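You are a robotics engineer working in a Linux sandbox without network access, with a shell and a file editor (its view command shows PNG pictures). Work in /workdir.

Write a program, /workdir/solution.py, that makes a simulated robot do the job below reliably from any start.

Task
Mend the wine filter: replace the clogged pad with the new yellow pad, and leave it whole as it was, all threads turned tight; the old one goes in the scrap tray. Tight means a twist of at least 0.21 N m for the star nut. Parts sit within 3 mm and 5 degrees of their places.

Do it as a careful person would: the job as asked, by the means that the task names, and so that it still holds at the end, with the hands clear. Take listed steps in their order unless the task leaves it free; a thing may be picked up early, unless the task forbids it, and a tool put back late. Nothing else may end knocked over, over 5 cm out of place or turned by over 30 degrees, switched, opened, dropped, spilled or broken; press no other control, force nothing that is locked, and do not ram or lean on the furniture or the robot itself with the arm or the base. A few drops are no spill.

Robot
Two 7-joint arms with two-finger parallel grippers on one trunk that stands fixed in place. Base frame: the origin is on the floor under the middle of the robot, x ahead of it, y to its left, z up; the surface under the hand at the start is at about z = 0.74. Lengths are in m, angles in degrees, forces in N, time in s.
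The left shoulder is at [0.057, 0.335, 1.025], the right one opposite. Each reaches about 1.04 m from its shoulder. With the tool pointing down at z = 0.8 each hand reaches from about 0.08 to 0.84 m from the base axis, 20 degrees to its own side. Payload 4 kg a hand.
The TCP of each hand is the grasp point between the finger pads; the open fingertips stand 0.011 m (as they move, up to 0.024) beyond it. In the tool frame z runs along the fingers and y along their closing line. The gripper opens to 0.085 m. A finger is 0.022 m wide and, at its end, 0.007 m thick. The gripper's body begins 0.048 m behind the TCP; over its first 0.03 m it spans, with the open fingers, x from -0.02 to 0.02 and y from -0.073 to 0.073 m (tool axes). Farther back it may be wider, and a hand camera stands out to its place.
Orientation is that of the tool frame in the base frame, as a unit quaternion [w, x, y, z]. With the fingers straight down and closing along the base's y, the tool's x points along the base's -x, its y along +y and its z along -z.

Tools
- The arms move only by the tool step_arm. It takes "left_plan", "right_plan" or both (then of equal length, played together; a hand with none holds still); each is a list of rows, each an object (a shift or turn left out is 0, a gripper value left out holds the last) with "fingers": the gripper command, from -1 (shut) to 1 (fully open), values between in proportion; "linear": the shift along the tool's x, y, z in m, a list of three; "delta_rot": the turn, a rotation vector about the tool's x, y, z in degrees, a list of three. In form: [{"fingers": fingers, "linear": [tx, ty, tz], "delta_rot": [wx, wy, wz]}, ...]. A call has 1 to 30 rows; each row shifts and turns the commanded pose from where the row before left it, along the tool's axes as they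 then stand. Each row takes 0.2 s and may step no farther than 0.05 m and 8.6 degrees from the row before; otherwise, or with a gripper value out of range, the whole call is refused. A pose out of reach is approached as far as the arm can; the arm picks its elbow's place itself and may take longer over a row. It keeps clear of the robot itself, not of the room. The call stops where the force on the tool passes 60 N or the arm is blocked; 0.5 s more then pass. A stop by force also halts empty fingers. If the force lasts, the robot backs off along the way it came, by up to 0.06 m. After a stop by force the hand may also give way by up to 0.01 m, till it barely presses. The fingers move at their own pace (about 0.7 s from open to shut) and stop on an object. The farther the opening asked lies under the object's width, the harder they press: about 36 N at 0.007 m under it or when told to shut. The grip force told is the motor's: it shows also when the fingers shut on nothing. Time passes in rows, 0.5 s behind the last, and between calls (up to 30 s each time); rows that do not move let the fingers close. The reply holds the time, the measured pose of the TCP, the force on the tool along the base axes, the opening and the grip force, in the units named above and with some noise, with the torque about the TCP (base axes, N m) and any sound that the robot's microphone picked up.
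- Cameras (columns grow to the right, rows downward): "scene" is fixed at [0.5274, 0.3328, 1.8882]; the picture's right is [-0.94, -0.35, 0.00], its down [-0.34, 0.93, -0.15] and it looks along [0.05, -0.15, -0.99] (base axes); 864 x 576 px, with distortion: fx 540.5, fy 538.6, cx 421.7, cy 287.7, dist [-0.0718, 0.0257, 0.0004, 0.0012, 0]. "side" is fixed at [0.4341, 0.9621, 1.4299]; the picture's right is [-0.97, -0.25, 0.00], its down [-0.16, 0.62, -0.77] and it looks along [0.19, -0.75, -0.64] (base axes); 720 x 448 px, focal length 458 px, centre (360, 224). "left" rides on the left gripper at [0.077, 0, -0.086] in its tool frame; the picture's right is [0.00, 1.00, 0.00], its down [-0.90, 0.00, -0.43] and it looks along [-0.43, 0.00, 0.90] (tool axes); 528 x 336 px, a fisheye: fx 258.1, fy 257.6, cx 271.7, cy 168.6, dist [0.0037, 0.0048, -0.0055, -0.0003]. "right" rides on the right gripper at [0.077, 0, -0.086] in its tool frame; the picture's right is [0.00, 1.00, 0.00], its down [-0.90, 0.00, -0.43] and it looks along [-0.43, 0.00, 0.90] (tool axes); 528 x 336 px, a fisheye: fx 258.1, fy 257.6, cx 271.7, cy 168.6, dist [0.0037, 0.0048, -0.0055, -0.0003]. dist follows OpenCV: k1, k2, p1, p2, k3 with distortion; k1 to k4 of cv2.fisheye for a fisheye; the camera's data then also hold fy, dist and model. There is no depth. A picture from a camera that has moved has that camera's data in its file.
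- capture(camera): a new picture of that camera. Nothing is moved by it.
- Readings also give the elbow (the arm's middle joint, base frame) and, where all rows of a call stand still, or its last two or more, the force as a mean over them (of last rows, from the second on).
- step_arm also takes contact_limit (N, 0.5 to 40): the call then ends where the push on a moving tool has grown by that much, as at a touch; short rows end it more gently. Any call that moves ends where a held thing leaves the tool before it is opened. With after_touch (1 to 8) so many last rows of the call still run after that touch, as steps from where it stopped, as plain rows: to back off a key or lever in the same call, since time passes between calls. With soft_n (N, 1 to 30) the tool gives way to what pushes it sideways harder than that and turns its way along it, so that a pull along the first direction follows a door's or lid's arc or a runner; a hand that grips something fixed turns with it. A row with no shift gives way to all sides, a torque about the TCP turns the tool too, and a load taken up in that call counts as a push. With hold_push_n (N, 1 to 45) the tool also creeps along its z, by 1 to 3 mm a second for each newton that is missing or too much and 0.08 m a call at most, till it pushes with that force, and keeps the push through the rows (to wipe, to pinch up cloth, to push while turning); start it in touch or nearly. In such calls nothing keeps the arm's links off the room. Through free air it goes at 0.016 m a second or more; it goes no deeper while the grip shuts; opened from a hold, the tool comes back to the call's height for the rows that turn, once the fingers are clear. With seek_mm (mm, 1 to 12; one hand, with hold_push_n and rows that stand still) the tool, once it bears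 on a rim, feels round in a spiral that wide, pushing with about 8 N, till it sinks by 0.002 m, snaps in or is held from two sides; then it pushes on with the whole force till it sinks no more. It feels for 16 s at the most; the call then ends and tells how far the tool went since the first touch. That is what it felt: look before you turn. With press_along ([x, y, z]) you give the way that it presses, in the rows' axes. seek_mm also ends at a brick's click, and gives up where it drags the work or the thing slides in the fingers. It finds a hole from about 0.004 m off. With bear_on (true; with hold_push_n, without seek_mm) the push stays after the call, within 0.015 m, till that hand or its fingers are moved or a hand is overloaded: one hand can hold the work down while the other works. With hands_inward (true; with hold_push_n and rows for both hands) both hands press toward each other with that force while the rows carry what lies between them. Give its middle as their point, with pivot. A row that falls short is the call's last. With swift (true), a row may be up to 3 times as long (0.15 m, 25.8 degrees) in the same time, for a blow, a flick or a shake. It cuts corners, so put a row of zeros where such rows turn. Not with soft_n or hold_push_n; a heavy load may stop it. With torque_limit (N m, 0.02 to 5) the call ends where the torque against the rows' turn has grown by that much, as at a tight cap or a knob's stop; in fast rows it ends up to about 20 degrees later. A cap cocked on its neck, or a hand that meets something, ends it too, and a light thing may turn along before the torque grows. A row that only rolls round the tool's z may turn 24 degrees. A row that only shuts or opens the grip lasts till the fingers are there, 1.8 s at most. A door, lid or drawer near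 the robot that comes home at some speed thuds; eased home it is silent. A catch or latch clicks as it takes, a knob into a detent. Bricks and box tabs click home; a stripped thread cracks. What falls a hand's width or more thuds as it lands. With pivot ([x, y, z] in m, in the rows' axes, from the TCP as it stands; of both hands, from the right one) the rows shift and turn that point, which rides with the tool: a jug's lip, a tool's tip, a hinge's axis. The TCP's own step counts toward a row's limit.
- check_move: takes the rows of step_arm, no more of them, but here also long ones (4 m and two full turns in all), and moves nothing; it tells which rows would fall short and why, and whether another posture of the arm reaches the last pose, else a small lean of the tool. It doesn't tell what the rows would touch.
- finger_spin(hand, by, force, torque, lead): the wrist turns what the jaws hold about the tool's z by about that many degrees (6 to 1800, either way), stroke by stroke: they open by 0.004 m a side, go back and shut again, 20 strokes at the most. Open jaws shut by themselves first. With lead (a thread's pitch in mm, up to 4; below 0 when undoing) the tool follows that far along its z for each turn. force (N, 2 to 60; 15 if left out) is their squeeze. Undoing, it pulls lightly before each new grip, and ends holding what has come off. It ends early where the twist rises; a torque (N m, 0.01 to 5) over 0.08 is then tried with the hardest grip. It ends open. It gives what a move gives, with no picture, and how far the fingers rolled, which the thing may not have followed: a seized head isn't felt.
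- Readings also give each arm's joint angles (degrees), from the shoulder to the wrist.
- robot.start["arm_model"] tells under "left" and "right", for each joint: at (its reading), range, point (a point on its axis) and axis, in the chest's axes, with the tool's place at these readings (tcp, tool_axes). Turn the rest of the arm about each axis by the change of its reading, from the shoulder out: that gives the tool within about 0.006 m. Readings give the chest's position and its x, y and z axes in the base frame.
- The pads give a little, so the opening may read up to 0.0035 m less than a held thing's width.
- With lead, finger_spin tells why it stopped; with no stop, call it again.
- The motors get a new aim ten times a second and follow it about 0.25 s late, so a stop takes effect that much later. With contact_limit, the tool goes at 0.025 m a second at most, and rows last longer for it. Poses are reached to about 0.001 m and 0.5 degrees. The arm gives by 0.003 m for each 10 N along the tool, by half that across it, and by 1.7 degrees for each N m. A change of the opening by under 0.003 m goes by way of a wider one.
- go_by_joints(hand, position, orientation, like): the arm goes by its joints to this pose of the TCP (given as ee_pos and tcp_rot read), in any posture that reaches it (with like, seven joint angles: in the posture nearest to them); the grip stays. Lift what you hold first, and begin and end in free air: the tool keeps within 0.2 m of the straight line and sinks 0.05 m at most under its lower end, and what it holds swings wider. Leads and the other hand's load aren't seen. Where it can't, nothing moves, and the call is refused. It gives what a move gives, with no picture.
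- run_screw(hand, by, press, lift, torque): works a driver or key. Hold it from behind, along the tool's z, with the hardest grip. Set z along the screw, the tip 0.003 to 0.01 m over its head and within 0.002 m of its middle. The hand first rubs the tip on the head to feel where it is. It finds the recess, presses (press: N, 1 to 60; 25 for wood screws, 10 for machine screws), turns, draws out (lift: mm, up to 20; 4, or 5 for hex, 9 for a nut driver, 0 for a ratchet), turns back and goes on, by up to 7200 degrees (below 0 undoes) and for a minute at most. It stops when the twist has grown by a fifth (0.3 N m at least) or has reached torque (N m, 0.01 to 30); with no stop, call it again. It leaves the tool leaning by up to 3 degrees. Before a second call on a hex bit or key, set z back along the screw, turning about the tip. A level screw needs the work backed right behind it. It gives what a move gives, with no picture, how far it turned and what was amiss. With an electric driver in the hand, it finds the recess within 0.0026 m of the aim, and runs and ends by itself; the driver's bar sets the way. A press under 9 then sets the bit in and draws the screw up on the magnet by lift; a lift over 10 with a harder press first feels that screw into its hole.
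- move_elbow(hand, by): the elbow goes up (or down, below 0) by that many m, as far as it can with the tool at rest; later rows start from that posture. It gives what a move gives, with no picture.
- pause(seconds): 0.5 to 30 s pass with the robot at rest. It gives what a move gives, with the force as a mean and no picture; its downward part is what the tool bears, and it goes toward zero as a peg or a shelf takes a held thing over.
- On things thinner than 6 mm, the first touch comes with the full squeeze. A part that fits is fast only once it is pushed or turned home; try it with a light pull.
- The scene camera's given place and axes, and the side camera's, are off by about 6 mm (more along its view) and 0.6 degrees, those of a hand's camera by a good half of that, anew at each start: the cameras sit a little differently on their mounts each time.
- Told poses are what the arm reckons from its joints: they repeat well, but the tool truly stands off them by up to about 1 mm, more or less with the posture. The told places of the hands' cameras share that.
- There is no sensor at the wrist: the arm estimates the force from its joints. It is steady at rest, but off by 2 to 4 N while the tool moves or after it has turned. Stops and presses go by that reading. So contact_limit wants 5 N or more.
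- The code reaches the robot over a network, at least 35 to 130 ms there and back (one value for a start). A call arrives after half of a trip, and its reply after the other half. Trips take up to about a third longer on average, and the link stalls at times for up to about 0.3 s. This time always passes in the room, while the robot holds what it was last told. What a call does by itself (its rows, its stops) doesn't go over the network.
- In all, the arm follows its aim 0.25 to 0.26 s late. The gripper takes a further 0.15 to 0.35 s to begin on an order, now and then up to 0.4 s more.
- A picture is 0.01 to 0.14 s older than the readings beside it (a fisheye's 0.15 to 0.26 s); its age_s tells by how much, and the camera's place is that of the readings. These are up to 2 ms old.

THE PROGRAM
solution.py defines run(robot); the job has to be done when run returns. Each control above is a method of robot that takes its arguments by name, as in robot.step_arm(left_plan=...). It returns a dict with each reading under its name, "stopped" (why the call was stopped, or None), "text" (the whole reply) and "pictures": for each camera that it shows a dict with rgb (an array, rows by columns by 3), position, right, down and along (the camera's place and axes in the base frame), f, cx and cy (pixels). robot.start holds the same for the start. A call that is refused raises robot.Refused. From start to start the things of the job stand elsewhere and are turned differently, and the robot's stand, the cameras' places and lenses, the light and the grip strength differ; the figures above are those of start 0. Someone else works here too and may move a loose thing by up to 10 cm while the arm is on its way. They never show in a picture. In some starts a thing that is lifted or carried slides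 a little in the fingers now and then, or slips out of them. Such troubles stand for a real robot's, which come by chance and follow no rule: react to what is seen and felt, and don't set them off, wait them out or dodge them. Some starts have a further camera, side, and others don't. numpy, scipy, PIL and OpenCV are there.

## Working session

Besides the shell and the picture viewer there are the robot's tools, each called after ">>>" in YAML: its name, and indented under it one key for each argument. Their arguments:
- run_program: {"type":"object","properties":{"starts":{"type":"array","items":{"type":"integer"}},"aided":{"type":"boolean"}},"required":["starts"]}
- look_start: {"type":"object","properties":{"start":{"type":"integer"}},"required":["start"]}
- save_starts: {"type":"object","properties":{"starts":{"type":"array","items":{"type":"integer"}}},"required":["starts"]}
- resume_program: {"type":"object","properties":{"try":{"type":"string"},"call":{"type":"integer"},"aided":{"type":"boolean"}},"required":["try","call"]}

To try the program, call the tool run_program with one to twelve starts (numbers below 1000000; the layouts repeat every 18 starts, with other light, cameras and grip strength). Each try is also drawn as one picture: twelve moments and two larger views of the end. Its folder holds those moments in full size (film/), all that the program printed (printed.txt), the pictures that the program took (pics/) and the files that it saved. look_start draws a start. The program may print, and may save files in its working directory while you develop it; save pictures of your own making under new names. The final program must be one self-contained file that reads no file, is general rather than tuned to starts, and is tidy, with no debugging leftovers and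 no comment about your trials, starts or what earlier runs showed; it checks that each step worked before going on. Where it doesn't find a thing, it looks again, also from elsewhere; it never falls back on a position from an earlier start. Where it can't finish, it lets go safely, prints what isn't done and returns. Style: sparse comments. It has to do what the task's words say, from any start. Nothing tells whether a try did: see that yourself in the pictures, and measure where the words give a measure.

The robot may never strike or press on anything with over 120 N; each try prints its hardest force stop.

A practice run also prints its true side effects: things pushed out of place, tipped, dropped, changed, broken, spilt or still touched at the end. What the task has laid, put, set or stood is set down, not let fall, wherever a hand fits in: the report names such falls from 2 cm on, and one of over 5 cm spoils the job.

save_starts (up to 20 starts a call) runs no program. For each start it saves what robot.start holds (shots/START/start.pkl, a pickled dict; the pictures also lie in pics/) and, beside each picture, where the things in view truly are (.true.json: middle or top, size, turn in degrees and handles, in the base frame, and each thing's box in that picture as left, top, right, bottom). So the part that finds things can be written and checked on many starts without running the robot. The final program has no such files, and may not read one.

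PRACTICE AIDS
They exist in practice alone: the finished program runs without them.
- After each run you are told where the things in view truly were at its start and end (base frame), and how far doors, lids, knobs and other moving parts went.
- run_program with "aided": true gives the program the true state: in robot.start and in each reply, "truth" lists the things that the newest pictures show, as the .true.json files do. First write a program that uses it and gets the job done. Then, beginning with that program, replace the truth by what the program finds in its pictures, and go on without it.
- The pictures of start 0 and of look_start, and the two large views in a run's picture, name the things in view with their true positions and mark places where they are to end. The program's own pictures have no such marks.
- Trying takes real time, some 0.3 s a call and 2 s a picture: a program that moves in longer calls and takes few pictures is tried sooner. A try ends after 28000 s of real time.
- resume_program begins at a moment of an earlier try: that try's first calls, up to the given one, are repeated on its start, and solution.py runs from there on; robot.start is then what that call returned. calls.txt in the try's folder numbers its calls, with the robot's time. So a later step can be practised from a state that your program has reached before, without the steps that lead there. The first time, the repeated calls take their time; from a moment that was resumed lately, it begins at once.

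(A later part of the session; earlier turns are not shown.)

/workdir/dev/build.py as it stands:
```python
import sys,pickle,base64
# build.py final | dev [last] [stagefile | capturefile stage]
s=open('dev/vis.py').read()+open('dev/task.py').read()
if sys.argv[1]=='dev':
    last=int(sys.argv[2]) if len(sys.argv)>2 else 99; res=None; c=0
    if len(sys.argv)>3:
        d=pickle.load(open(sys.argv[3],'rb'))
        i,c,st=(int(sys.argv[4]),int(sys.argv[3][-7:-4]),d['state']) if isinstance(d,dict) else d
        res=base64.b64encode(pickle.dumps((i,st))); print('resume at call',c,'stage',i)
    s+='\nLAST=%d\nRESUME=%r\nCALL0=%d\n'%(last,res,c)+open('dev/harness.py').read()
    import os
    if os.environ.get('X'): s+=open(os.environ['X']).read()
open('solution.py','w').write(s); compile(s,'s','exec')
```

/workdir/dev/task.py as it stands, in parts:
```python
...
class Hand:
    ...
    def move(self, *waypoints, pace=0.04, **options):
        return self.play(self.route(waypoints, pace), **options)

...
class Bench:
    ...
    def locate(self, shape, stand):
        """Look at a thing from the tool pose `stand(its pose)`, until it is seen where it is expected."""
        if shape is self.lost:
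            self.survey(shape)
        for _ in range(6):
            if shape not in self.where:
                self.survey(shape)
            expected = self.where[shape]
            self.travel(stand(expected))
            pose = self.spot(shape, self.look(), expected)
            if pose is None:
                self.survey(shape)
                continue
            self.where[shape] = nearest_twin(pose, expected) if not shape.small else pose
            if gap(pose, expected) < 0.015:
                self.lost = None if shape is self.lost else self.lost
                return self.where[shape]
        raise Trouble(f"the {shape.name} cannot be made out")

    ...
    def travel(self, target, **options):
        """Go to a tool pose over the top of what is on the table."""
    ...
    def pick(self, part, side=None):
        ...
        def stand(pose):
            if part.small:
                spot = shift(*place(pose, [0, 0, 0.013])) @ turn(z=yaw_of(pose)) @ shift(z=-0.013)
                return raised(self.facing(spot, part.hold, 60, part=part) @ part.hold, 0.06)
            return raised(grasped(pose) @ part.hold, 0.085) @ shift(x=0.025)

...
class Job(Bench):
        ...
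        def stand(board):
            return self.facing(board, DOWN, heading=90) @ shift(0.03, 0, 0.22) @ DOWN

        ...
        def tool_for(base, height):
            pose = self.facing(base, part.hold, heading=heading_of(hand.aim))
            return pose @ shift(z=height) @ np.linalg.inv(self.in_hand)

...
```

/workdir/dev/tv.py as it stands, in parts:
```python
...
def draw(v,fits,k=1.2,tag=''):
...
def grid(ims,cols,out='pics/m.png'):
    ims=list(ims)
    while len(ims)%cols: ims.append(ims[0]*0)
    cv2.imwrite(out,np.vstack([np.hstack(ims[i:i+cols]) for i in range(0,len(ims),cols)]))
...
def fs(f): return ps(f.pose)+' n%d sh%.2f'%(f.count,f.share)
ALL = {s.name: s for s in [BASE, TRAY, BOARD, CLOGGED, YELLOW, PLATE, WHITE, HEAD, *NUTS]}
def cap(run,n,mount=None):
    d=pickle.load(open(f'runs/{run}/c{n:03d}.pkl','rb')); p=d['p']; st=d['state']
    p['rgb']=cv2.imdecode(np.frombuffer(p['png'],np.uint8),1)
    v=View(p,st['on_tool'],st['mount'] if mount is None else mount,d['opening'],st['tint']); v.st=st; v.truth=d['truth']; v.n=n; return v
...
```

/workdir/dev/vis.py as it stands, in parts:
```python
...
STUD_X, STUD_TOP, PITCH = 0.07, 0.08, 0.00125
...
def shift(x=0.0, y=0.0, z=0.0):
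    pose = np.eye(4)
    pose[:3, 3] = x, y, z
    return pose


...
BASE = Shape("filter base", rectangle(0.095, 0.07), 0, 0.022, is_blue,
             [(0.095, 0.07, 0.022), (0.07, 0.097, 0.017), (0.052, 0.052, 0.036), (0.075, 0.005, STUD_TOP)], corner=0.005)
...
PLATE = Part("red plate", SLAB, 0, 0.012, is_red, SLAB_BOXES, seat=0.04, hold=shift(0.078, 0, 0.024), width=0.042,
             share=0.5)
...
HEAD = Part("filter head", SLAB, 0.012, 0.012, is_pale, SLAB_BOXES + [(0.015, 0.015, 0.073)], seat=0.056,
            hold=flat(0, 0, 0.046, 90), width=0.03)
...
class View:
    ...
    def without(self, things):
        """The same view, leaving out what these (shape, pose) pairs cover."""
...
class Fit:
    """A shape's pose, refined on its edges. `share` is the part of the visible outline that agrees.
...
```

```bash
cd /workdir && cat > dev/t11.py <<'E'
from tv import *
ims=[]
for run,n in [('012_start16',211),('012_start16',222),('012_start16',225),('012_start16',236),('012_start16',239),('012_start16',216)]:
    v=cap(run,n); st=v.st
    fits=[]
    if st['held']:
        v=v.without([(ALL[st['held']],v.tool@st['in_hand'])])
    b=st['where']['filter base']
    if n==225:
        f=Fit(PLATE,v,st['where']['red plate']); fits=[(PLATE,f)]
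    else:
        v=v.without([(ALL[p],b@shift(z=ALL[p].seat)) for p in st['stack']])
        f=Fit(BASE,v,b); fits=[(BASE,f)]
    print(fs(f),f.good,getattr(f,'visible',0)); 
    ims.append(draw(v,fits,tag=str(n)))
grid(ims,2)
E
python3 dev/t11.py
```

```text
(609.5 186.0 740.0 | yaw 83.74 rx 0.00 ry -0.00) n30 sh1.00 True 0.19480519480519481
(609.7 186.1 740.0 | yaw 83.95 rx -0.00 ry -0.00) n96 sh0.92 True 0.6753246753246753
(343.4 349.7 740.0 | yaw 90.19 rx 0.00 ry -0.00) n69 sh0.68 True 0.8278688524590164
(610.0 186.0 740.0 | yaw 84.30 rx -0.00 ry -0.00) n11 sh1.00 False 0.07142857142857142Traceback (most recent call last):
  File "/workdir/dev/t11.py", line 8, in <module>
    b=st['where']['filter base']
      ~~~~~~~~~~~^^^^^^^^^^^^^^^
KeyError: 'filter base'
```

View /workdir/pics/m.png

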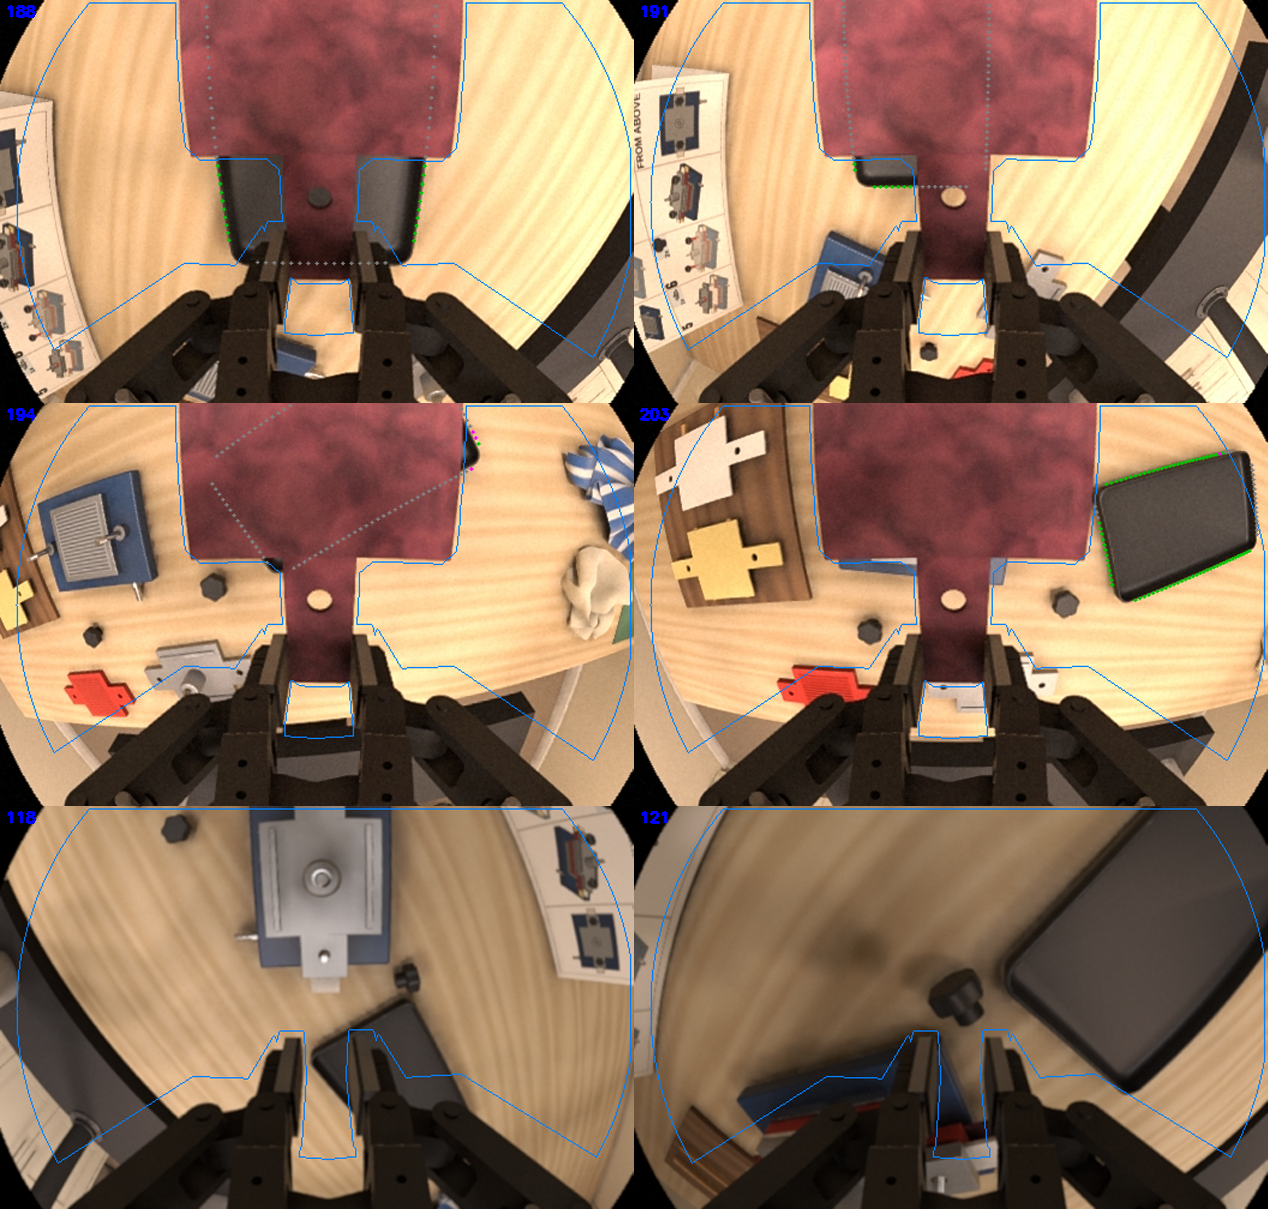

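```bash
cd /workdir && sed -i "s/b=st\['where'\]\['filter base'\]/b=st['where'].get('filter base',flat(.6097,.1861,TABLE,83.96))/" dev/t11.py && python3 dev/t11.py
```

```text
(609.5 186.0 740.0 | yaw 83.74 rx 0.00 ry -0.00) n30 sh1.00 True 0.19480519480519481
(609.7 186.1 740.0 | yaw 83.95 rx -0.00 ry -0.00) n96 sh0.92 True 0.6753246753246753
(343.4 349.7 740.0 | yaw 90.19 rx 0.00 ry -0.00) n69 sh0.68 True 0.8278688524590164
(610.0 186.0 740.0 | yaw 84.30 rx -0.00 ry -0.00) n11 sh1.00 False 0.07142857142857142
(609.7 186.1 740.0 | yaw 83.96 rx 0.00 ry -0.00) n0 sh0.00 False 0
(609.7 185.6 740.0 | yaw 83.72 rx -0.00 ry -0.00) n29 sh1.00 True 0.18831168831168832
```

View /workdir/pics/m.png

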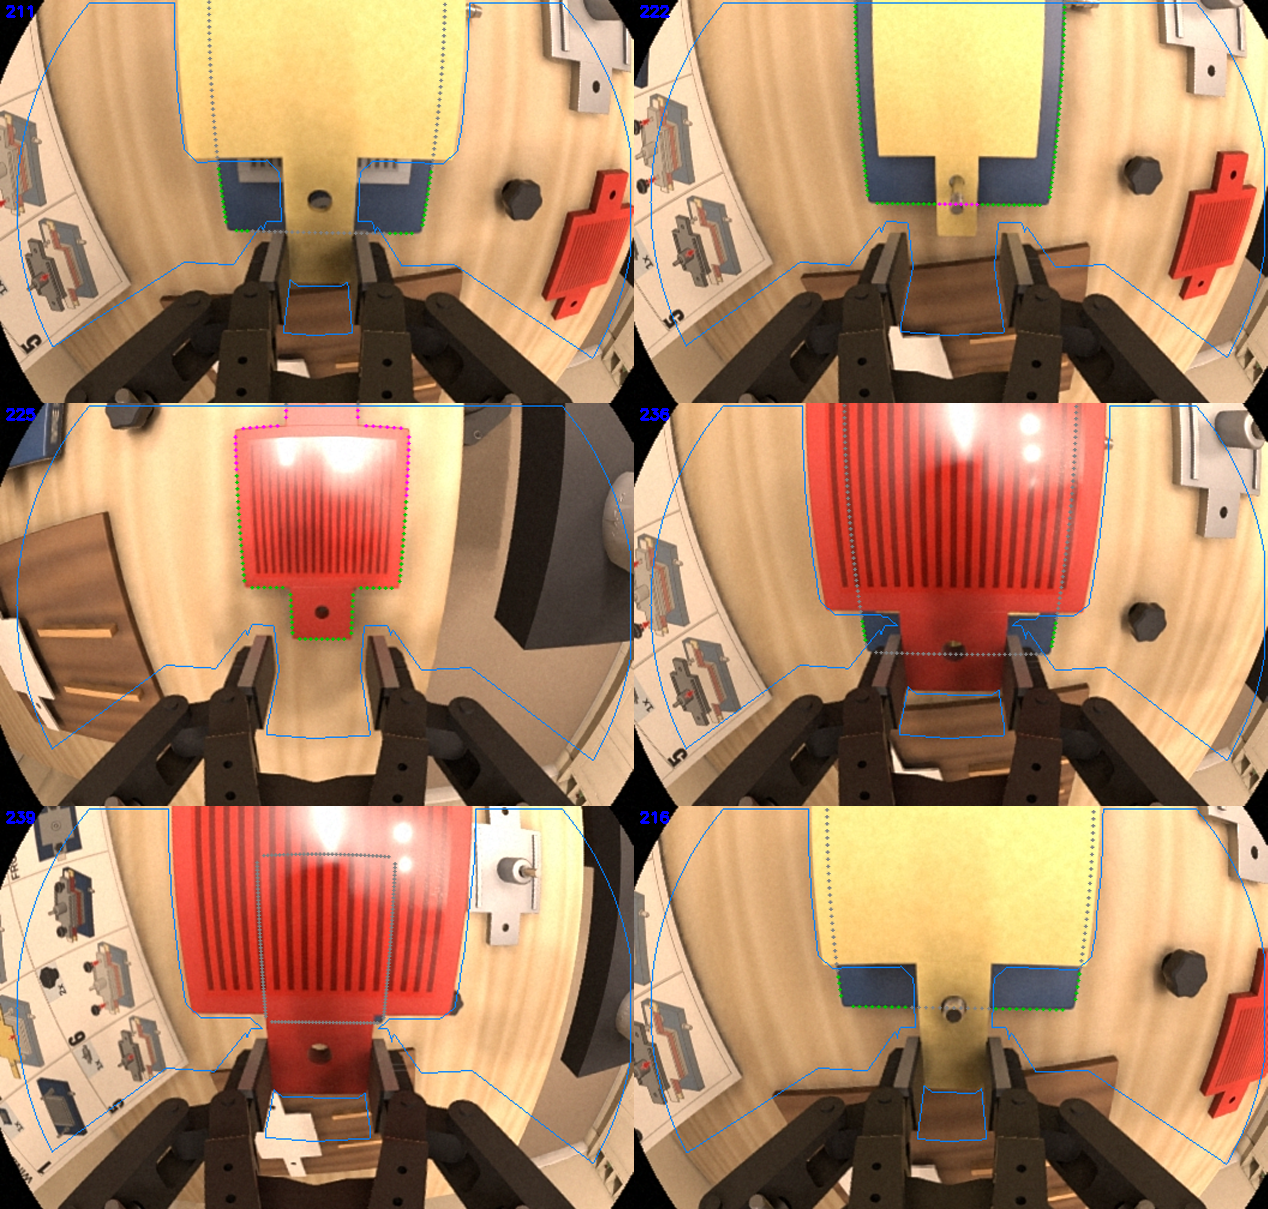

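```bash
cd /workdir && python3 - <<'E'
s=open('dev/task.py').read()
def rep(a,b):
    global s
    assert s.count(a)==1,a
    s=s.replace(a,b)
rep('''        for _ in range(6):
            if self.held is not part:
                self.pick(part)
            base = self.locate(BASE, lambda base: tool_for(base, STUD_TOP + 0.015) @ shift(x=0.035))
            hand.move(tool_for(base, STUD_TOP + 0.012))
''','''        def stand(base):
            """The held part hides what is right under it."""
            tool = tool_for(base, STUD_TOP + 0.015)
            if part is HEAD:
                return tool @ shift(x=-0.01)
            return min((tool @ shift(0.02, y) for y in (0.085, -0.085)), key=stretch)

        for _ in range(6):
            if self.held is not part:
                self.pick(part)
            base = self.locate(BASE, stand)
            self.travel(tool_for(base, STUD_TOP + 0.013))
''')
open('dev/task.py','w').write(s)
E
python3 dev/build.py dev 11
```

```text
(no output)
```

>>> run_program:
  starts: [16,0,5,7,1,3,4,6,8,9]
  aided: true

```text
start 16: the program ran to its end; ended at 781 s after 392 calls; force stops 0; side effects: none; picture: runs/013_start16/film.png
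truly, at the start (base frame, m): filter base middle [0.596, 0.187, 0.78], turned -96.0 degrees; yellow pad middle [0.569, 0.474, 0.764], turned -87.0 degrees; red filter plate middle [0.61, 0.186, 0.786], turned -96.0 degrees; white pad middle [0.61, 0.186, 0.794], turned -96.0 degrees; filter head middle [0.61, 0.186, 0.832], turned -96.0 degrees; star nut middle [0.618, 0.256, 0.821], turned -96.0 degrees; star nut middle [0.602, 0.116, 0.821], turned -96.0 degrees; clogged pad middle [0.61, 0.186, 0.778], turned -96.0 degrees; scrap top [0.625, -0.152, 0.744], turned -68.0 degrees; scrap tray middle [0.625, -0.152, 0.751], turned -68.0 degrees
truly, at the end (base frame, m): filter base middle [0.596, 0.196, 0.78], turned -99.0 degrees; yellow pad middle [0.611, 0.193, 0.778], turned -99.0 degrees; red filter plate middle [0.611, 0.193, 0.786], turned -99.0 degrees; white pad middle [0.61, 0.193, 0.794], turned -99.0 degrees; filter head middle [0.61, 0.194, 0.833], turned -99.0 degrees; star nut middle [0.621, 0.263, 0.821], turned 84.0 degrees; star nut middle [0.517, 0.009, 0.753], turned -96.0 degrees; clogged pad middle [0.628, -0.155, 0.746], turned -68.0 degrees; scrap top [0.626, -0.154, 0.744], turned -68.0 degrees; pad board middle [0.644, 0.478, 0.751], turned -87.0 degrees; muslin middle [0.4, -0.533, 0.759], its own corners [[0.305, -0.573, 0.741], [0.348, -0.5, 0.741], [0.453, -0.508, 0.741], [0.394, -0.604, 0.742]], 23% lying open; wine filter leaflet middle [0.942, 0.139, 0.873], turned -84.0 degrees; blue glass cloth middle [0.576, -0.557, 0.76], its own corners [[0.573, -0.56, 0.741], [0.62, -0.44, 0.758], [0.628, -0.485, 0.771], [0.477, -0.613, 0.741]], 22% lying open; scrap tray middle [0.626, -0.154, 0.751], turned -68.0 degrees
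END 1412.5811989307404

start 0: the program ran to its end; ended at 793 s after 398 calls; force stops 0; side effects: none; picture: runs/013_start0/film.png
truly, at the start (base frame, m): filter base middle [0.699, 0.195, 0.78], turned -96.0 degrees; yellow pad middle [0.582, 0.49, 0.764], turned -87.0 degrees; red filter plate middle [0.713, 0.193, 0.786], turned -96.0 degrees; white pad middle [0.713, 0.193, 0.794], turned -96.0 degrees; filter head middle [0.713, 0.193, 0.832], turned -96.0 degrees; star nut middle [0.719, 0.263, 0.821], turned -96.0 degrees; star nut middle [0.706, 0.124, 0.821], turned -96.0 degrees; clogged pad middle [0.713, 0.193, 0.778], turned -96.0 degrees; scrap top [0.624, -0.158, 0.744], turned -98.0 degrees; scrap tray middle [0.624, -0.158, 0.751], turned -98.0 degrees
truly, at the end (base frame, m): filter base middle [0.699, 0.203, 0.78], turned -98.0 degrees; yellow pad middle [0.713, 0.2, 0.778], turned -98.0 degrees; red filter plate middle [0.713, 0.2, 0.786], turned -98.0 degrees; white pad middle [0.713, 0.2, 0.794], turned -98.0 degrees; filter head middle [0.712, 0.201, 0.833], turned -98.0 degrees; star nut middle [0.722, 0.271, 0.821], turned 79.0 degrees; star nut middle [0.557, 0.151, 0.753], turned -95.0 degrees; clogged pad middle [0.618, -0.157, 0.746], turned -98.0 degrees; scrap top [0.626, -0.159, 0.744], turned -98.0 degrees; wine filter leaflet middle [0.933, 0.233, 0.873], turned -92.0 degrees; pad board middle [0.656, 0.494, 0.751], turned -87.0 degrees; muslin middle [0.4, -0.533, 0.759], its own corners [[0.305, -0.573, 0.741], [0.348, -0.5, 0.741], [0.453, -0.509, 0.741], [0.394, -0.604, 0.742]], 23% lying open; blue glass cloth middle [0.575, -0.557, 0.76], its own corners [[0.573, -0.56, 0.741],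 [0.619, -0.44, 0.758], [0.627, -0.485, 0.771], [0.477, -0.613, 0.741]], 22% lying open
END 1379.210685491562

start 5: the program ran to its end; ended at 781 s after 421 calls; force stops 0; side effects: none; picture: runs/013_start5/film.png
truly, at the start (base frame, m): filter base middle [0.644, 0.177, 0.78], turned -112.0 degrees; yellow pad middle [0.609, 0.46, 0.764], turned -87.0 degrees; red filter plate middle [0.656, 0.172, 0.786], turned -112.0 degrees; white pad middle [0.656, 0.172, 0.794], turned -112.0 degrees; filter head middle [0.656, 0.172, 0.832], turned -112.0 degrees; star nut middle [0.682, 0.237, 0.821], turned -112.0 degrees; star nut middle [0.631, 0.107, 0.821], turned -112.0 degrees; clogged pad middle [0.656, 0.172, 0.778], turned -112.0 degrees; scrap top [0.625, -0.166, 0.744], turned -108.0 degrees; scrap tray middle [0.625, -0.166, 0.751], turned -108.0 degrees; pad board middle [0.684, 0.464, 0.751], turned -87.0 degrees
truly, at the end (base frame, m): filter base middle [0.646, 0.187, 0.78], turned -113.0 degrees; yellow pad middle [0.659, 0.18, 0.778], turned -113.0 degrees; red filter plate middle [0.658, 0.18, 0.786], turned -113.0 degrees; white pad middle [0.658, 0.18, 0.794], turned -113.0 degrees; filter head middle [0.657, 0.181, 0.833], turned -113.0 degrees; star nut middle [0.686, 0.246, 0.821], turned 76.0 degrees; star nut middle [0.546, 0.02, 0.753], turned -51.0 degrees; clogged pad middle [0.62, -0.157, 0.746], turned -108.0 degrees; scrap top [0.625, -0.167, 0.744], turned -108.0 degrees; pad board middle [0.684, 0.464, 0.751], turned -87.0 degrees; wine filter leaflet middle [0.966, 0.196, 0.873], turned -91.0 degrees; muslin middle [0.4, -0.533, 0.759], its own corners [[0.305, -0.573, 0.741], [0.348,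 -0.5, 0.741], [0.453, -0.508, 0.741], [0.394, -0.604, 0.742]], 23% lying open; blue glass cloth middle [0.576, -0.557, 0.76], its own corners [[0.573, -0.56, 0.741], [0.62, -0.44, 0.758], [0.628, -0.485, 0.771], [0.477, -0.613, 0.741]], 22% lying open; scrap tray middle [0.625, -0.167, 0.751], turned -108.0 degrees
END 1342.7028632164001

start 7: the program ran to its end; ended at 689 s after 440 calls; force stops 0; side effects: fi head is still touched; picture: runs/013_start7/film.png
truly, at the start (base frame, m): filter base middle [0.583, 0.125, 0.78], turned -119.0 degrees; yellow pad middle [0.55, 0.433, 0.764], turned -98.0 degrees; red filter plate middle [0.595, 0.118, 0.786], turned -119.0 degrees; white pad middle [0.595, 0.118, 0.794], turned -119.0 degrees; filter head middle [0.595, 0.118, 0.832], turned -119.0 degrees; star nut middle [0.628, 0.18, 0.821], turned -119.0 degrees; star nut middle [0.562, 0.057, 0.821], turned -119.0 degrees; clogged pad middle [0.595, 0.118, 0.778], turned -119.0 degrees; scrap top [0.549, -0.188, 0.744], turned -87.0 degrees; scrap tray middle [0.549, -0.188, 0.751], turned -87.0 degrees
truly, at the end (base frame, m): filter base middle [0.583, 0.125, 0.78], turned -119.0 degrees; yellow pad middle [0.595, 0.118, 0.778], turned -119.0 degrees; red filter plate middle [0.596, 0.118, 0.786], turned -119.0 degrees; white pad middle [0.594, 0.118, 0.794], turned -119.0 degrees; filter head middle [0.595, 0.129, 0.873], turned -105.0 degrees; star nut middle [0.483, 0.264, 0.753], turned -49.0 degrees; star nut middle [0.455, -0.011, 0.753], turned -118.0 degrees; clogged pad middle [0.55, -0.188, 0.746], turned -87.0 degrees; scrap top [0.55, -0.188, 0.744], turned -87.0 degrees; wine filter leaflet middle [0.917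, 0.073, 0.873], turned -88.0 degrees; muslin middle [0.35, -0.583, 0.759], its own corners [[0.255, -0.623, 0.741], [0.298, -0.55, 0.741], [0.403, -0.558, 0.741], [0.344, -0.654, 0.742]], 23% lying open; pad board middle [0.625, 0.423, 0.751], turned -98.0 degrees; scrap tray middle [0.55, -0.188, 0.751], turned -87.0 degrees; blue glass cloth middle [0.526, -0.607, 0.76], its own corners [[0.523, -0.61, 0.741], [0.57, -0.49, 0.758], [0.578, -0.535, 0.771], [0.427, -0.663, 0.741]], 22% lying open
The filter head has slipped out of the fingers.
The filter head has slipped out of the fingers.
FAILED 10 fit the head Trouble('the filter head does not go onto the studs')

start 1: the program ran to its end; ended at 763 s after 392 calls; force stops 0; side effects: none; picture: runs/013_start1/film.png
truly, at the start (base frame, m): filter base middle [0.642, 0.093, 0.78], turned -99.0 degrees; yellow pad middle [0.513, 0.385, 0.764], turned -99.0 degrees; red filter plate middle [0.655, 0.091, 0.786], turned -99.0 degrees; white pad middle [0.655, 0.091, 0.794], turned -99.0 degrees; filter head middle [0.655, 0.091, 0.832], turned -99.0 degrees; star nut middle [0.666, 0.161, 0.821], turned -99.0 degrees; star nut middle [0.645, 0.022, 0.821], turned -99.0 degrees; clogged pad middle [0.655, 0.091, 0.778], turned -99.0 degrees; scrap top [0.571, -0.205, 0.744], turned -92.0 degrees; scrap tray middle [0.571, -0.205, 0.751], turned -92.0 degrees; pad board middle [0.588, 0.374, 0.751], turned -99.0 degrees
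truly, at the end (base frame, m): filter base middle [0.643, 0.103, 0.78], turned -101.0 degrees; yellow pad middle [0.657, 0.099, 0.778], turned -101.0 degrees; red filter plate middle [0.657, 0.099, 0.786], turned -101.0 degrees; white pad middle [0.656, 0.099, 0.794], turned -101.0 degrees; filter head middle [0.655, 0.099, 0.833], turned -101.0 degrees; star nut middle [0.669, 0.169, 0.821], turned 76.0 degrees; star nut middle [0.496, 0.061, 0.753], turned -99.0 degrees; clogged pad middle [0.571, -0.207, 0.746], turned -92.0 degrees; scrap top [0.572, -0.205, 0.744], turned -92.0 degrees; wine filter leaflet middle [0.89, 0.055, 0.873], turned -86.0 degrees; pad board middle [0.588, 0.374, 0.751], turned -99.0 degrees; muslin middle [0.35, -0.633, 0.759], its own corners [[0.255, -0.673, 0.741], [0.298, -0.6, 0.741], [0.403, -0.609, 0.741], [0.344, -0.704, 0.742]], 23% lying open; blue glass cloth middle [0.525, -0.657, 0.76], its own corners [[0.523, -0.66, 0.741], [0.569, -0.54, 0.758], [0.577, -0.585, 0.771], [0.427, -0.713, 0.741]], 22% lying open; scrap tray middle [0.572, -0.205, 0.751], turned -92.0 degrees
END 1286.254723072052

start 3: the program ran to its end; ended at 792 s after 376 calls; force stops 0; side effects: none; picture: runs/013_start3/film.png
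truly, at the start (base frame, m): filter base middle [0.68, 0.15, 0.78], turned -97.0 degrees; yellow pad middle [0.594, 0.457, 0.764], turned -99.0 degrees; red filter plate middle [0.693, 0.148, 0.786], turned -97.0 degrees; white pad middle [0.693, 0.148, 0.794], turned -97.0 degrees; filter head middle [0.693, 0.148, 0.832], turned -97.0 degrees; star nut middle [0.701, 0.218, 0.821], turned -97.0 degrees; star nut middle [0.685, 0.078, 0.821], turned -97.0 degrees; clogged pad middle [0.693, 0.148, 0.778], turned -97.0 degrees; scrap top [0.628, -0.151, 0.744], turned -95.0 degrees; scrap tray middle [0.628, -0.151, 0.751], turned -95.0 degrees; pad board middle [0.668, 0.446, 0.751], turned -99.0 degrees
truly, at the end (base frame, m): filter base middle [0.681, 0.16, 0.78], turned -99.0 degrees; yellow pad middle [0.695, 0.156, 0.778], turned -99.0 degrees; red filter plate middle [0.695, 0.156, 0.786], turned -99.0 degrees; white pad middle [0.694, 0.156, 0.794], turned -99.0 degrees; filter head middle [0.694, 0.157, 0.833], turned -99.0 degrees; star nut middle [0.706, 0.227, 0.821], turned 83.0 degrees; star nut middle [0.536, 0.11, 0.753], turned -96.0 degrees; clogged pad middle [0.629, -0.151, 0.746], turned -96.0 degrees; scrap top [0.629, -0.151, 0.744], turned -95.0 degrees; wine filter leaflet middle [0.946, 0.133, 0.873], turned -90.0 degrees; pad board middle [0.668, 0.446, 0.751], turned -99.0 degrees; muslin middle [0.4, -0.533, 0.759], its own corners [[0.305, -0.573, 0.741], [0.348, -0.5, 0.741], [0.453, -0.509, 0.741], [0.394, -0.604, 0.742]], 23% lying open; blue glass cloth middle [0.575, -0.557, 0.76], its own corners [[0.573, -0.56, 0.741], [0.619, -0.44, 0.758], [0.627, -0.485, 0.771], [0.477, -0.613, 0.741]], 22% lying open; scrap tray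 middle [0.629, -0.151, 0.751], turned -95.0 degrees
END 1439.4049155712128

start 4: the program ran to its end; ended at 347 s after 160 calls; force stops 0; side effects: fi head is still touched; picture: runs/013_start4/film.png
truly, at the start (base frame, m): filter base middle [0.645, 0.164, 0.78], turned -121.0 degrees; yellow pad middle [0.575, 0.457, 0.764], turned -80.0 degrees; red filter plate middle [0.657, 0.157, 0.786], turned -121.0 degrees; white pad middle [0.657, 0.157, 0.794], turned -121.0 degrees; filter head middle [0.657, 0.157, 0.832], turned -121.0 degrees; star nut middle [0.693, 0.217, 0.821], turned -121.0 degrees; star nut middle [0.62, 0.098, 0.821], turned -121.0 degrees; clogged pad middle [0.657, 0.157, 0.778], turned -121.0 degrees; scrap top [0.584, -0.141, 0.744], turned -97.0 degrees; pad board middle [0.649, 0.469, 0.751], turned -80.0 degrees; scrap tray middle [0.584, -0.141, 0.751], turned -97.0 degrees
truly, at the end (base frame, m): filter base middle [0.645, 0.165, 0.78], turned -121.0 degrees; yellow pad middle [0.575, 0.457, 0.764], turned -80.0 degrees; red filter plate middle [0.657, 0.157, 0.786], turned -121.0 degrees; white pad middle [0.657, 0.157, 0.794], turned -121.0 degrees; filter head middle [0.678, 0.142, 0.874], turned -125.0 degrees; star nut middle [0.544, 0.271, 0.753], turned -121.0 degrees; star nut middle [0.525, 0.031, 0.753], turned -121.0 degrees; clogged pad middle [0.657, 0.157, 0.778], turned -121.0 degrees; scrap top [0.584, -0.141, 0.744], turned -97.0 degrees; wine filter leaflet middle [0.935, 0.09, 0.873], turned -89.0 degrees; muslin middle [0.4, -0.533, 0.759], its own corners [[0.305, -0.573, 0.741], [0.348, -0.5, 0.741], [0.453, -0.509, 0.741], [0.394, -0.604, 0.742]], 23% lying open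; scrap tray middle [0.584, -0.141, 0.751], turned -97.0 degrees; pad board middle [0.649, 0.469, 0.751], turned -80.0 degrees; blue glass cloth middle [0.575, -0.557, 0.76], its own corners [[0.573, -0.56, 0.741], [0.619, -0.44, 0.758], [0.627, -0.485, 0.771], [0.477, -0.613, 0.741]], 22% lying open
The filter head has slipped out of the fingers.
FAILED 3 take off the head Trouble('the filter head cannot be made out')

start 6: the program ran to its end; ended at 766 s after 419 calls; force stops 0; side effects: none; picture: runs/013_start6/film.png
truly, at the start (base frame, m): filter base middle [0.657, 0.109, 0.78], turned -93.0 degrees; yellow pad middle [0.541, 0.392, 0.764], turned -81.0 degrees; red filter plate middle [0.671, 0.108, 0.786], turned -93.0 degrees; white pad middle [0.671, 0.108, 0.794], turned -93.0 degrees; filter head middle [0.671, 0.108, 0.832], turned -93.0 degrees; star nut middle [0.674, 0.178, 0.821], turned -93.0 degrees; star nut middle [0.667, 0.038, 0.821], turned -93.0 degrees; clogged pad middle [0.671, 0.108, 0.778], turned -93.0 degrees; scrap top [0.554, -0.174, 0.744], turned -104.0 degrees; pad board middle [0.615, 0.404, 0.751], turned -81.0 degrees; scrap tray middle [0.554, -0.174, 0.751], turned -104.0 degrees
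truly, at the end (base frame, m): filter base middle [0.657, 0.111, 0.78], turned -94.0 degrees; yellow pad middle [0.672, 0.109, 0.778], turned -94.0 degrees; red filter plate middle [0.672, 0.11, 0.786], turned -94.0 degrees; white pad middle [0.671, 0.109, 0.794], turned -94.0 degrees; filter head middle [0.67, 0.11, 0.833], turned -94.0 degrees; star nut middle [0.675, 0.18, 0.821], turned 85.0 degrees; star nut middle [0.514, 0.04, 0.753], turned -93.0 degrees; clogged pad middle [0.554, -0.175, 0.746], turned -103.0 degrees; scrap top [0.554, -0.174, 0.744], turned -104.0 degrees; wine filter leaflet middle [0.913, 0.16, 0.873], turned -88.0 degrees; pad board middle [0.615, 0.404, 0.751], turned -81.0 degrees; muslin middle [0.35, -0.583, 0.759], its own corners [[0.255, -0.623, 0.741], [0.298, -0.55, 0.741], [0.403, -0.559, 0.741], [0.344, -0.654, 0.742]], 23% lying open; blue glass cloth middle [0.525, -0.607, 0.76], its own corners [[0.523, -0.61, 0.741], [0.569, -0.49, 0.758], [0.577, -0.535, 0.771], [0.427, -0.663, 0.741]], 22% lying open; scrap tray middle [0.554, -0.174, 0.751], turned -104.0 degrees
The clogged pad has slipped out of the fingers.
END 1282.7399821281433

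start 8: the program ran to its end; ended at 714 s after 397 calls; force stops 0; side effects: none; picture: runs/013_start8/film.png
truly, at the start (base frame, m): filter base middle [0.657, 0.109, 0.78], turned -94.0 degrees; yellow pad middle [0.527, 0.379, 0.764], turned -87.0 degrees; red filter plate middle [0.67, 0.108, 0.786], turned -94.0 degrees; white pad middle [0.67, 0.108, 0.794], turned -94.0 degrees; filter head middle [0.67, 0.108, 0.832], turned -94.0 degrees; star nut middle [0.674, 0.178, 0.821], turned -94.0 degrees; star nut middle [0.666, 0.038, 0.821], turned -94.0 degrees; clogged pad middle [0.67, 0.108, 0.778], turned -94.0 degrees; scrap top [0.57, -0.172, 0.744], turned -98.0 degrees; scrap tray middle [0.57, -0.172, 0.751], turned -98.0 degrees; pad board middle [0.602, 0.383, 0.751], turned -87.0 degrees
truly, at the end (base frame, m): filter base middle [0.657, 0.11, 0.78], turned -94.0 degrees; yellow pad middle [0.671, 0.107, 0.778], turned -94.0 degrees; red filter plate middle [0.671, 0.108, 0.786], turned -94.0 degrees; white pad middle [0.671, 0.109, 0.794], turned -94.0 degrees; filter head middle [0.669, 0.108, 0.833], turned -95.0 degrees; star nut middle [0.676, 0.179, 0.821], turned 79.0 degrees; star nut middle [0.516, 0.071, 0.753], turned -94.0 degrees; clogged pad middle [0.571, -0.174, 0.746], turned -98.0 degrees; scrap top [0.57, -0.172, 0.744], turned -98.0 degrees; wine filter leaflet middle [0.895, 0.123, 0.873], turned -83.0 degrees; pad board middle [0.602, 0.383, 0.751], turned -87.0 degrees; muslin middle [0.35, -0.583, 0.759], its own corners [[0.255, -0.623, 0.741], [0.298, -0.55, 0.741], [0.403, -0.558, 0.741], [0.344, -0.654, 0.742]], 23% lying open; blue glass cloth middle [0.526, -0.607, 0.76], its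 own corners [[0.523, -0.61, 0.741], [0.57, -0.49, 0.758], [0.578, -0.535, 0.771], [0.427, -0.663, 0.741]], 22% lying open; scrap tray middle [0.57, -0.172, 0.751], turned -98.0 degrees
END 1080.4407994747162

start 9: the program ran to its end; ended at 826 s after 396 calls; force stops 0; side effects: none; picture: runs/013_start9/film.png
truly, at the start (base frame, m): filter base middle [0.672, 0.172, 0.78], turned -113.0 degrees; yellow pad middle [0.593, 0.443, 0.764], turned -86.0 degrees; red filter plate middle [0.684, 0.167, 0.786], turned -113.0 degrees; white pad middle [0.684, 0.167, 0.794], turned -113.0 degrees; filter head middle [0.684, 0.167, 0.832], turned -113.0 degrees; star nut middle [0.712, 0.231, 0.821], turned -113.0 degrees; star nut middle [0.656, 0.102, 0.821], turned -113.0 degrees; clogged pad middle [0.684, 0.167, 0.778], turned -113.0 degrees; scrap top [0.584, -0.122, 0.744], turned -77.0 degrees; scrap tray middle [0.584, -0.122, 0.751], turned -77.0 degrees
truly, at the end (base frame, m): filter base middle [0.675, 0.18, 0.78], turned -115.0 degrees; yellow pad middle [0.687, 0.173, 0.778], turned -115.0 degrees; red filter plate middle [0.687, 0.173, 0.786], turned -115.0 degrees; white pad middle [0.687, 0.173, 0.794], turned -115.0 degrees; filter head middle [0.686, 0.174, 0.833], turned -115.0 degrees; star nut middle [0.717, 0.238, 0.821], turned 15.0 degrees; star nut middle [0.505, 0.092, 0.753], turned -113.0 degrees; clogged pad middle [0.582, -0.123, 0.746], turned -77.0 degrees; scrap top [0.584, -0.122, 0.744], turned -77.0 degrees; wine filter leaflet middle [0.954, 0.231, 0.873], turned -85.0 degrees; pad board middle [0.667, 0.448, 0.751], turned -86.0 degrees; muslin middle [0.4, -0.533, 0.759], its own corners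 [[0.305, -0.573, 0.741], [0.348, -0.5, 0.741], [0.453, -0.509, 0.741], [0.394, -0.604, 0.742]], 23% lying open; blue glass cloth middle [0.575, -0.557, 0.76], its own corners [[0.573, -0.56, 0.741], [0.619, -0.44, 0.758], [0.627, -0.485, 0.771], [0.477, -0.613, 0.741]], 22% lying open; scrap tray middle [0.584, -0.122, 0.751], turned -77.0 degrees
END 1418.0828320980072
```

```bash
cd /workdir && awk '/^STAGE 11/,0' runs/013_start16/log.txt | grep -v "capture\|rest<" | cut -c1-330 | tail -n +8; for s in 0 5 1 3 6 8 9; do echo == $s; grep "screw_on" runs/013_start$s/log.txt | grep -E "#[0-9]+ screw_on" | cut -c1-330; done
```

```text
  #325 move<lower<take t539/778 (466.5 261.5 770.7|83.84 t0.1) j7 97 F[-1.6 -0.8 -0.9] T0.24 w43.3/0  
  #326 grip<take<pick t541/779 (466.4 261.2 770.7|83.84 t0.1) j7 97 F[-1.2 -0.6 -0.3] T0.16 w28.5/34  
  #327 move<take<pick t542/781 (466.0 261.6 796.3|83.68 t0.1) j7 96 F[-1.4  0.6 -0.1] T0.13 w28.5/35  
    refit first star nut [-0.55  0.25  0.88 -0.23 -0.3   0.2 ] n24 sh1.00  (466.9 260.7 765.8|84.02 t0.6) [([0.467, 0.261, 0.778], -96.0, 0), ([0.517, 0.009, 0.753], -96.0, 0)]
  #330 move<travel<screw_on t548/790 (616.9 255.0 860.9|-110.20 t0.3) j7 -47 F[-0.5 -1.   0.6] T0.07 w28.5/35  
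  #331 roll<screw_on t551/793 (616.5 255.9 860.5|2.75 t0.4) j7 -147 F[-0.4  2.3 -5.4] T-0.02 w28.5/35  
    refit first star nut [-0.85  0.36  1.15 -0.19 -0.03  0.27] n23 sh0.96  (616.0 256.1 830.7|2.86 t0.5) [([0.616, 0.256, 0.843], -177.0, 0), ([0.517, 0.009, 0.753], -96.0, 0)]
  #334 move<settle<screw_on t553/797 (618.0 255.3 854.8|2.52 t0.4) j7 -146 F[ 0.   1.5 -4.9] T-0.07 w28.5/35  
  #335 move<lower<screw_on t555/799 (618.4 255.1 846.0|2.52 t0.4) j7 -146 F[-0.7  0.5  1.6] T-0.02 w28.5/35 stopped in row 6 (left hand): the force on the tool changed by as much as was asked; the commanded pose now li ["stopped in row 6 (left hand): the force on the tool changed by as much as was asked; the commanded pose now l
  #336 roll<screw_on t559/812 (617.6 256.5 845.3|62.26 t0.2) j7 74 F[-3.7 -2.   4.5] T0.04 w28.5/35  
  #338 grip<screw_on t562/816 (617.8 256.5 845.3|62.42 t0.2) j7 74 F[-0.9 -1.6  3.1] T0.06 w41.1/0  
  #341 roll<screw_on t568/822 (617.8 255.2 844.7|2.52 t0.2) j7 -147 F[0.  0.6 1. ] T0.01 w41.1/0  
  #342 grip<screw_on t570/824 (617.9 255.2 844.8|2.52 t0.1) j7 -147 F[-0.3  0.6  0.7] T-0.01 w28.5/34  
  #343 roll<screw_on t575/834 (617.5 256.0 843.9|62.42 t0.1) j7 73 F[-6.4 -0.6  4.5] T0.01 w28.5/34  
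  #345 grip<screw_on t578/839 (617.6 256.1 844.0|62.26 t0.1) j7 73 F[-1.3 -1.2  2.8] T0.09 w41.1/0  
  #348 roll<screw_on t584/845 (617.8 254.8 843.4|2.86 t0.3) j7 -148 F[0.6 0.3 1.7] T0.01 w41.1/0  
  #349 grip<screw_on t586/848 (617.8 255.3 843.8|2.75 t0.5) j7 -148 F[0.5 0.3 1.8] T0.05 w28.9/34  
  #350 roll<screw_on t590/858 (617.6 256.1 843.0|62.26 t0.1) j7 75 F[-5.4 -0.4  5.3] T0.16 w28.5/34  
  #352 grip<screw_on t593/862 (617.7 256.1 843.0|62.26 t0.2) j7 75 F[-0.4 -0.8  3.9] T0.16 w41.4/0  
  #355 roll<screw_on t599/869 (617.9 254.7 842.5|2.64 t0.5) j7 -146 F[0.2 0.4 0.9] T0.09 w41.4/0  
  #356 grip<screw_on t601/872 (618.0 255.1 842.6|2.64 t0.5) j7 -146 F[-0.3  1.   0.1] T-0.03 w28.5/34  
  #357 roll<screw_on t606/882 (617.6 256.1 841.7|62.26 t0.1) j7 77 F[-4.  -0.7  4.4] T0.16 w28.5/34  
  #359 grip<screw_on t608/886 (618.0 255.2 840.8|62.67 t0.3) j7 76 F[ 0.4 -1.5  3. ] T0.10 w41.4/0  
  #362 roll<screw_on t614/891 (618.1 255.1 840.8|2.75 t0.4) j7 -146 F[-1.1  1.3  0.3] T0.06 w41.1/0  
  #363 grip<screw_on t616/894 (617.8 255.2 840.5|2.64 t0.3) j7 -146 F[-1.4  1.  -0.2] T0.02 w28.5/34  
  #364 roll<screw_on t621/903 (617.5 255.8 839.9|62.10 t0.1) j7 76 F[-5.9 -0.2  4.1] T0.04 w28.5/35  
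  #366 grip<screw_on t624/908 (617.6 255.8 839.9|61.85 t0.1) j7 77 F[-0.6 -1.1  3.7] T0.10 w41.1/0  
  #369 roll<screw_on t631/914 (618.1 254.9 839.2|2.64 t0.3) j7 -147 F[-1.6  0.8 -0.6] T0.24 w41.1/0  
  #370 grip<screw_on t633/917 (618.2 255.3 839.2|2.64 t0.2) j7 -147 F[-1.3  0.7 -0.2] T0.17 w28.5/34  
  #371 roll<screw_on t637/928 (617.5 256.3 838.5|62.42 t0.1) j7 73 F[-2.4  0.   4.1] T0.10 w28.5/34  
  #373 grip<screw_on t640/932 (617.6 255.5 838.6|62.58 t0.1) j7 73 F[-0.6 -1.1  4.3] T-0.05 w41.1/0  
  #376 roll<screw_on t646/937 (617.4 254.6 837.8|2.52 t0.6) j7 -147 F[-2.   0.5  0.1] T0.06 w41.1/0  
  #377 grip<screw_on t648/940 (617.9 255.2 838.3|2.52 t0.6) j7 -146 F[-1.5  0.5  0.2] T0.01 w28.5/34  
  #378 roll<screw_on t652/950 (617.4 256.0 837.5|62.16 t0.1) j7 72 F[-4.9  0.7  5.8] T0.22 w28.5/34  
  #380 grip<screw_on t655/954 (617.5 256.0 837.6|62.26 t0.1) j7 72 F[-0.5 -1.5  4.8] T0.15 w41.1/0  
  #383 roll<screw_on t662/959 (617.7 256.4 835.8|2.75 t0.2) j7 -148 F[ 0.2  0.7 -0.1] T0.03 w41.1/0  
  #384 grip<screw_on t664/963 (617.9 255.1 836.1|2.64 t0.3) j7 -148 F[ 0.6 -2.   0.1] T0.04 w28.5/34  
  #385 screw_on t726/1149 (619.7 260.7 830.7|2.86 t0.3) j7 -153 F[-1.1 -0.2 -0.5] T0.05 w42.5/0 the twist at the wrist rose to the torque asked for ['fingers rolled: 143.0', 'strokes: 7', 'stopped: the twist at the wrist rose to the torque asked for']
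  #388 screw_on t778/1396 (620.7 265.1 831.2|78.88 t0.3) j7 89 F[ 1.  -2.7  4.2] T0.18 w46.6/0 the twist at the wrist rose to the torque asked for ['fingers rolled: 261.0', 'strokes: 9', 'stopped: the twist at the wrist rose to the torque asked for']
  #391 grip<screw_on t780/1408 (620.6 265.1 831.2|78.88 t0.3) j7 89 F[ 0.8 -3.   4.3] T0.14 w59.6/1  
  #392 slide<screw_on t781/1412 (620.6 264.6 891.9|78.88 t0.3) j7 90 F[-1.1 -1.3  4.7] T-0.02 w45.1/0  
== 0
  #391 screw_on t750/1169 (720.1 266.1 831.3|-77.02 t0.1) j7 -97 F[ 1.2  0.1 -3.7] T-0.22 w42.4/0  ['fingers rolled: 271.0', 'strokes: 9']
  #394 screw_on t788/1363 (722.2 269.4 831.2|128.97 t0.3) j7 44 F[ 0.8 -1.7 -2.2] T-0.30 w47.1/0 the twist at the wrist rose to the torque asked for ['fingers rolled: 260.0', 'strokes: 5', 'stopped: the twist at the wrist rose to the torque asked for']
== 5
  #414 screw_on t745/1164 (682.8 243.6 831.3|-172.55 t1.3) j7 -10 F[-1.8  0.6 -1.5] T-0.12 w42.5/0  ['fingers rolled: 323.0', 'strokes: 9']
  #417 screw_on t777/1327 (685.2 245.3 831.2|89.03 t0.4) j7 76 F[-1.2 -1.1 -0.5] T-0.20 w48.5/0 the twist at the wrist rose to the torque asked for ['fingers rolled: 146.0', 'strokes: 4', 'stopped: the twist at the wrist rose to the torque asked for']
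== 1
  #385 screw_on t711/1059 (668.1 163.7 831.2|95.11 t0.3) j7 79 F[ 1.8  0.7 -2.1] T-0.02 w42.5/0 the twist at the wrist rose to the torque asked for ['fingers rolled: 215.0', 'strokes: 8', 'stopped: the twist at the wrist rose to the torque asked for']
  #388 screw_on t759/1268 (668.0 166.6 831.3|51.59 t0.3) j7 111 F[ 2.6  0.5 -1.2] T-0.09 w48.3/0 the twist at the wrist rose to the torque asked for ['fingers rolled: 276.0', 'strokes: 6', 'stopped: the twist at the wrist rose to the torque asked for']
== 3
  #369 screw_on t715/1101 (704.2 221.8 831.3|159.96 t0.1) j7 23 F[-1.4  1.   0.2] T-0.47 w42.5/0 the twist at the wrist rose to the torque asked for ['fingers rolled: 258.0', 'strokes: 6', 'stopped: the twist at the wrist rose to the torque asked for']
  #372 screw_on t788/1424 (705.0 227.4 835.2|106.67 t0.1) j7 62 F[-1.2  0.9 -0.1] T-0.33 w47.2/0  ['fingers rolled: 229.0', 'strokes: 8']
== 6
  #412 screw_on t749/1201 (676.7 179.8 831.8|-25.77 t0.3) j7 -142 F[-2.  -1.9  0.2] T-0.14 w42.0/0 the twist at the wrist rose to the torque asked for ['fingers rolled: 220.0', 'strokes: 7', 'stopped: the twist at the wrist rose to the torque asked for']
  #415 screw_on t762/1268 (676.6 179.7 831.8|-37.56 t0.1) j7 -131 F[-0.7 -1.1 -0.7] T0.07 w42.0/0 the twist at the wrist rose to the torque asked for ['fingers rolled: 11.0', 'strokes: 2', 'stopped: the twist at the wrist rose to the torque asked for']
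== 8
  #390 screw_on t697/1036 (674.9 178.5 835.9|-43.69 t0.5) j7 -123 F[0.  0.2 0.8] T-0.01 w42.9/0 the twist at the wrist rose to the torque asked for ['fingers rolled: 110.0', 'strokes: 3', 'stopped: the twist at the wrist rose to the torque asked for']
  #393 screw_on t710/1069 (675.9 178.7 833.8|-43.07 t0.5) j7 -124 F[-1.   1.7  1.4] T0.04 w43.6/0 the twist at the wrist rose to the torque asked for ['fingers rolled: 1.0', 'strokes: 2', 'stopped: the twist at the wrist rose to the torque asked for']
== 9
  #389 screw_on t739/1032 (713.2 232.1 834.0|177.94 t1.3) j7 10 F[ 2.3 -0.2 -1.6] T0.34 w42.9/0 the twist at the wrist rose to the torque asked for ['fingers rolled: 162.0', 'strokes: 3', 'stopped: the twist at the wrist rose to the torque asked for']
  #392 screw_on t822/1401 (713.7 234.0 829.6|39.62 t1.1) j7 124 F[0.3 0.2 1.2] T0.04 w49.3/0  ['fingers rolled: 380.0', 'strokes: 10']
```

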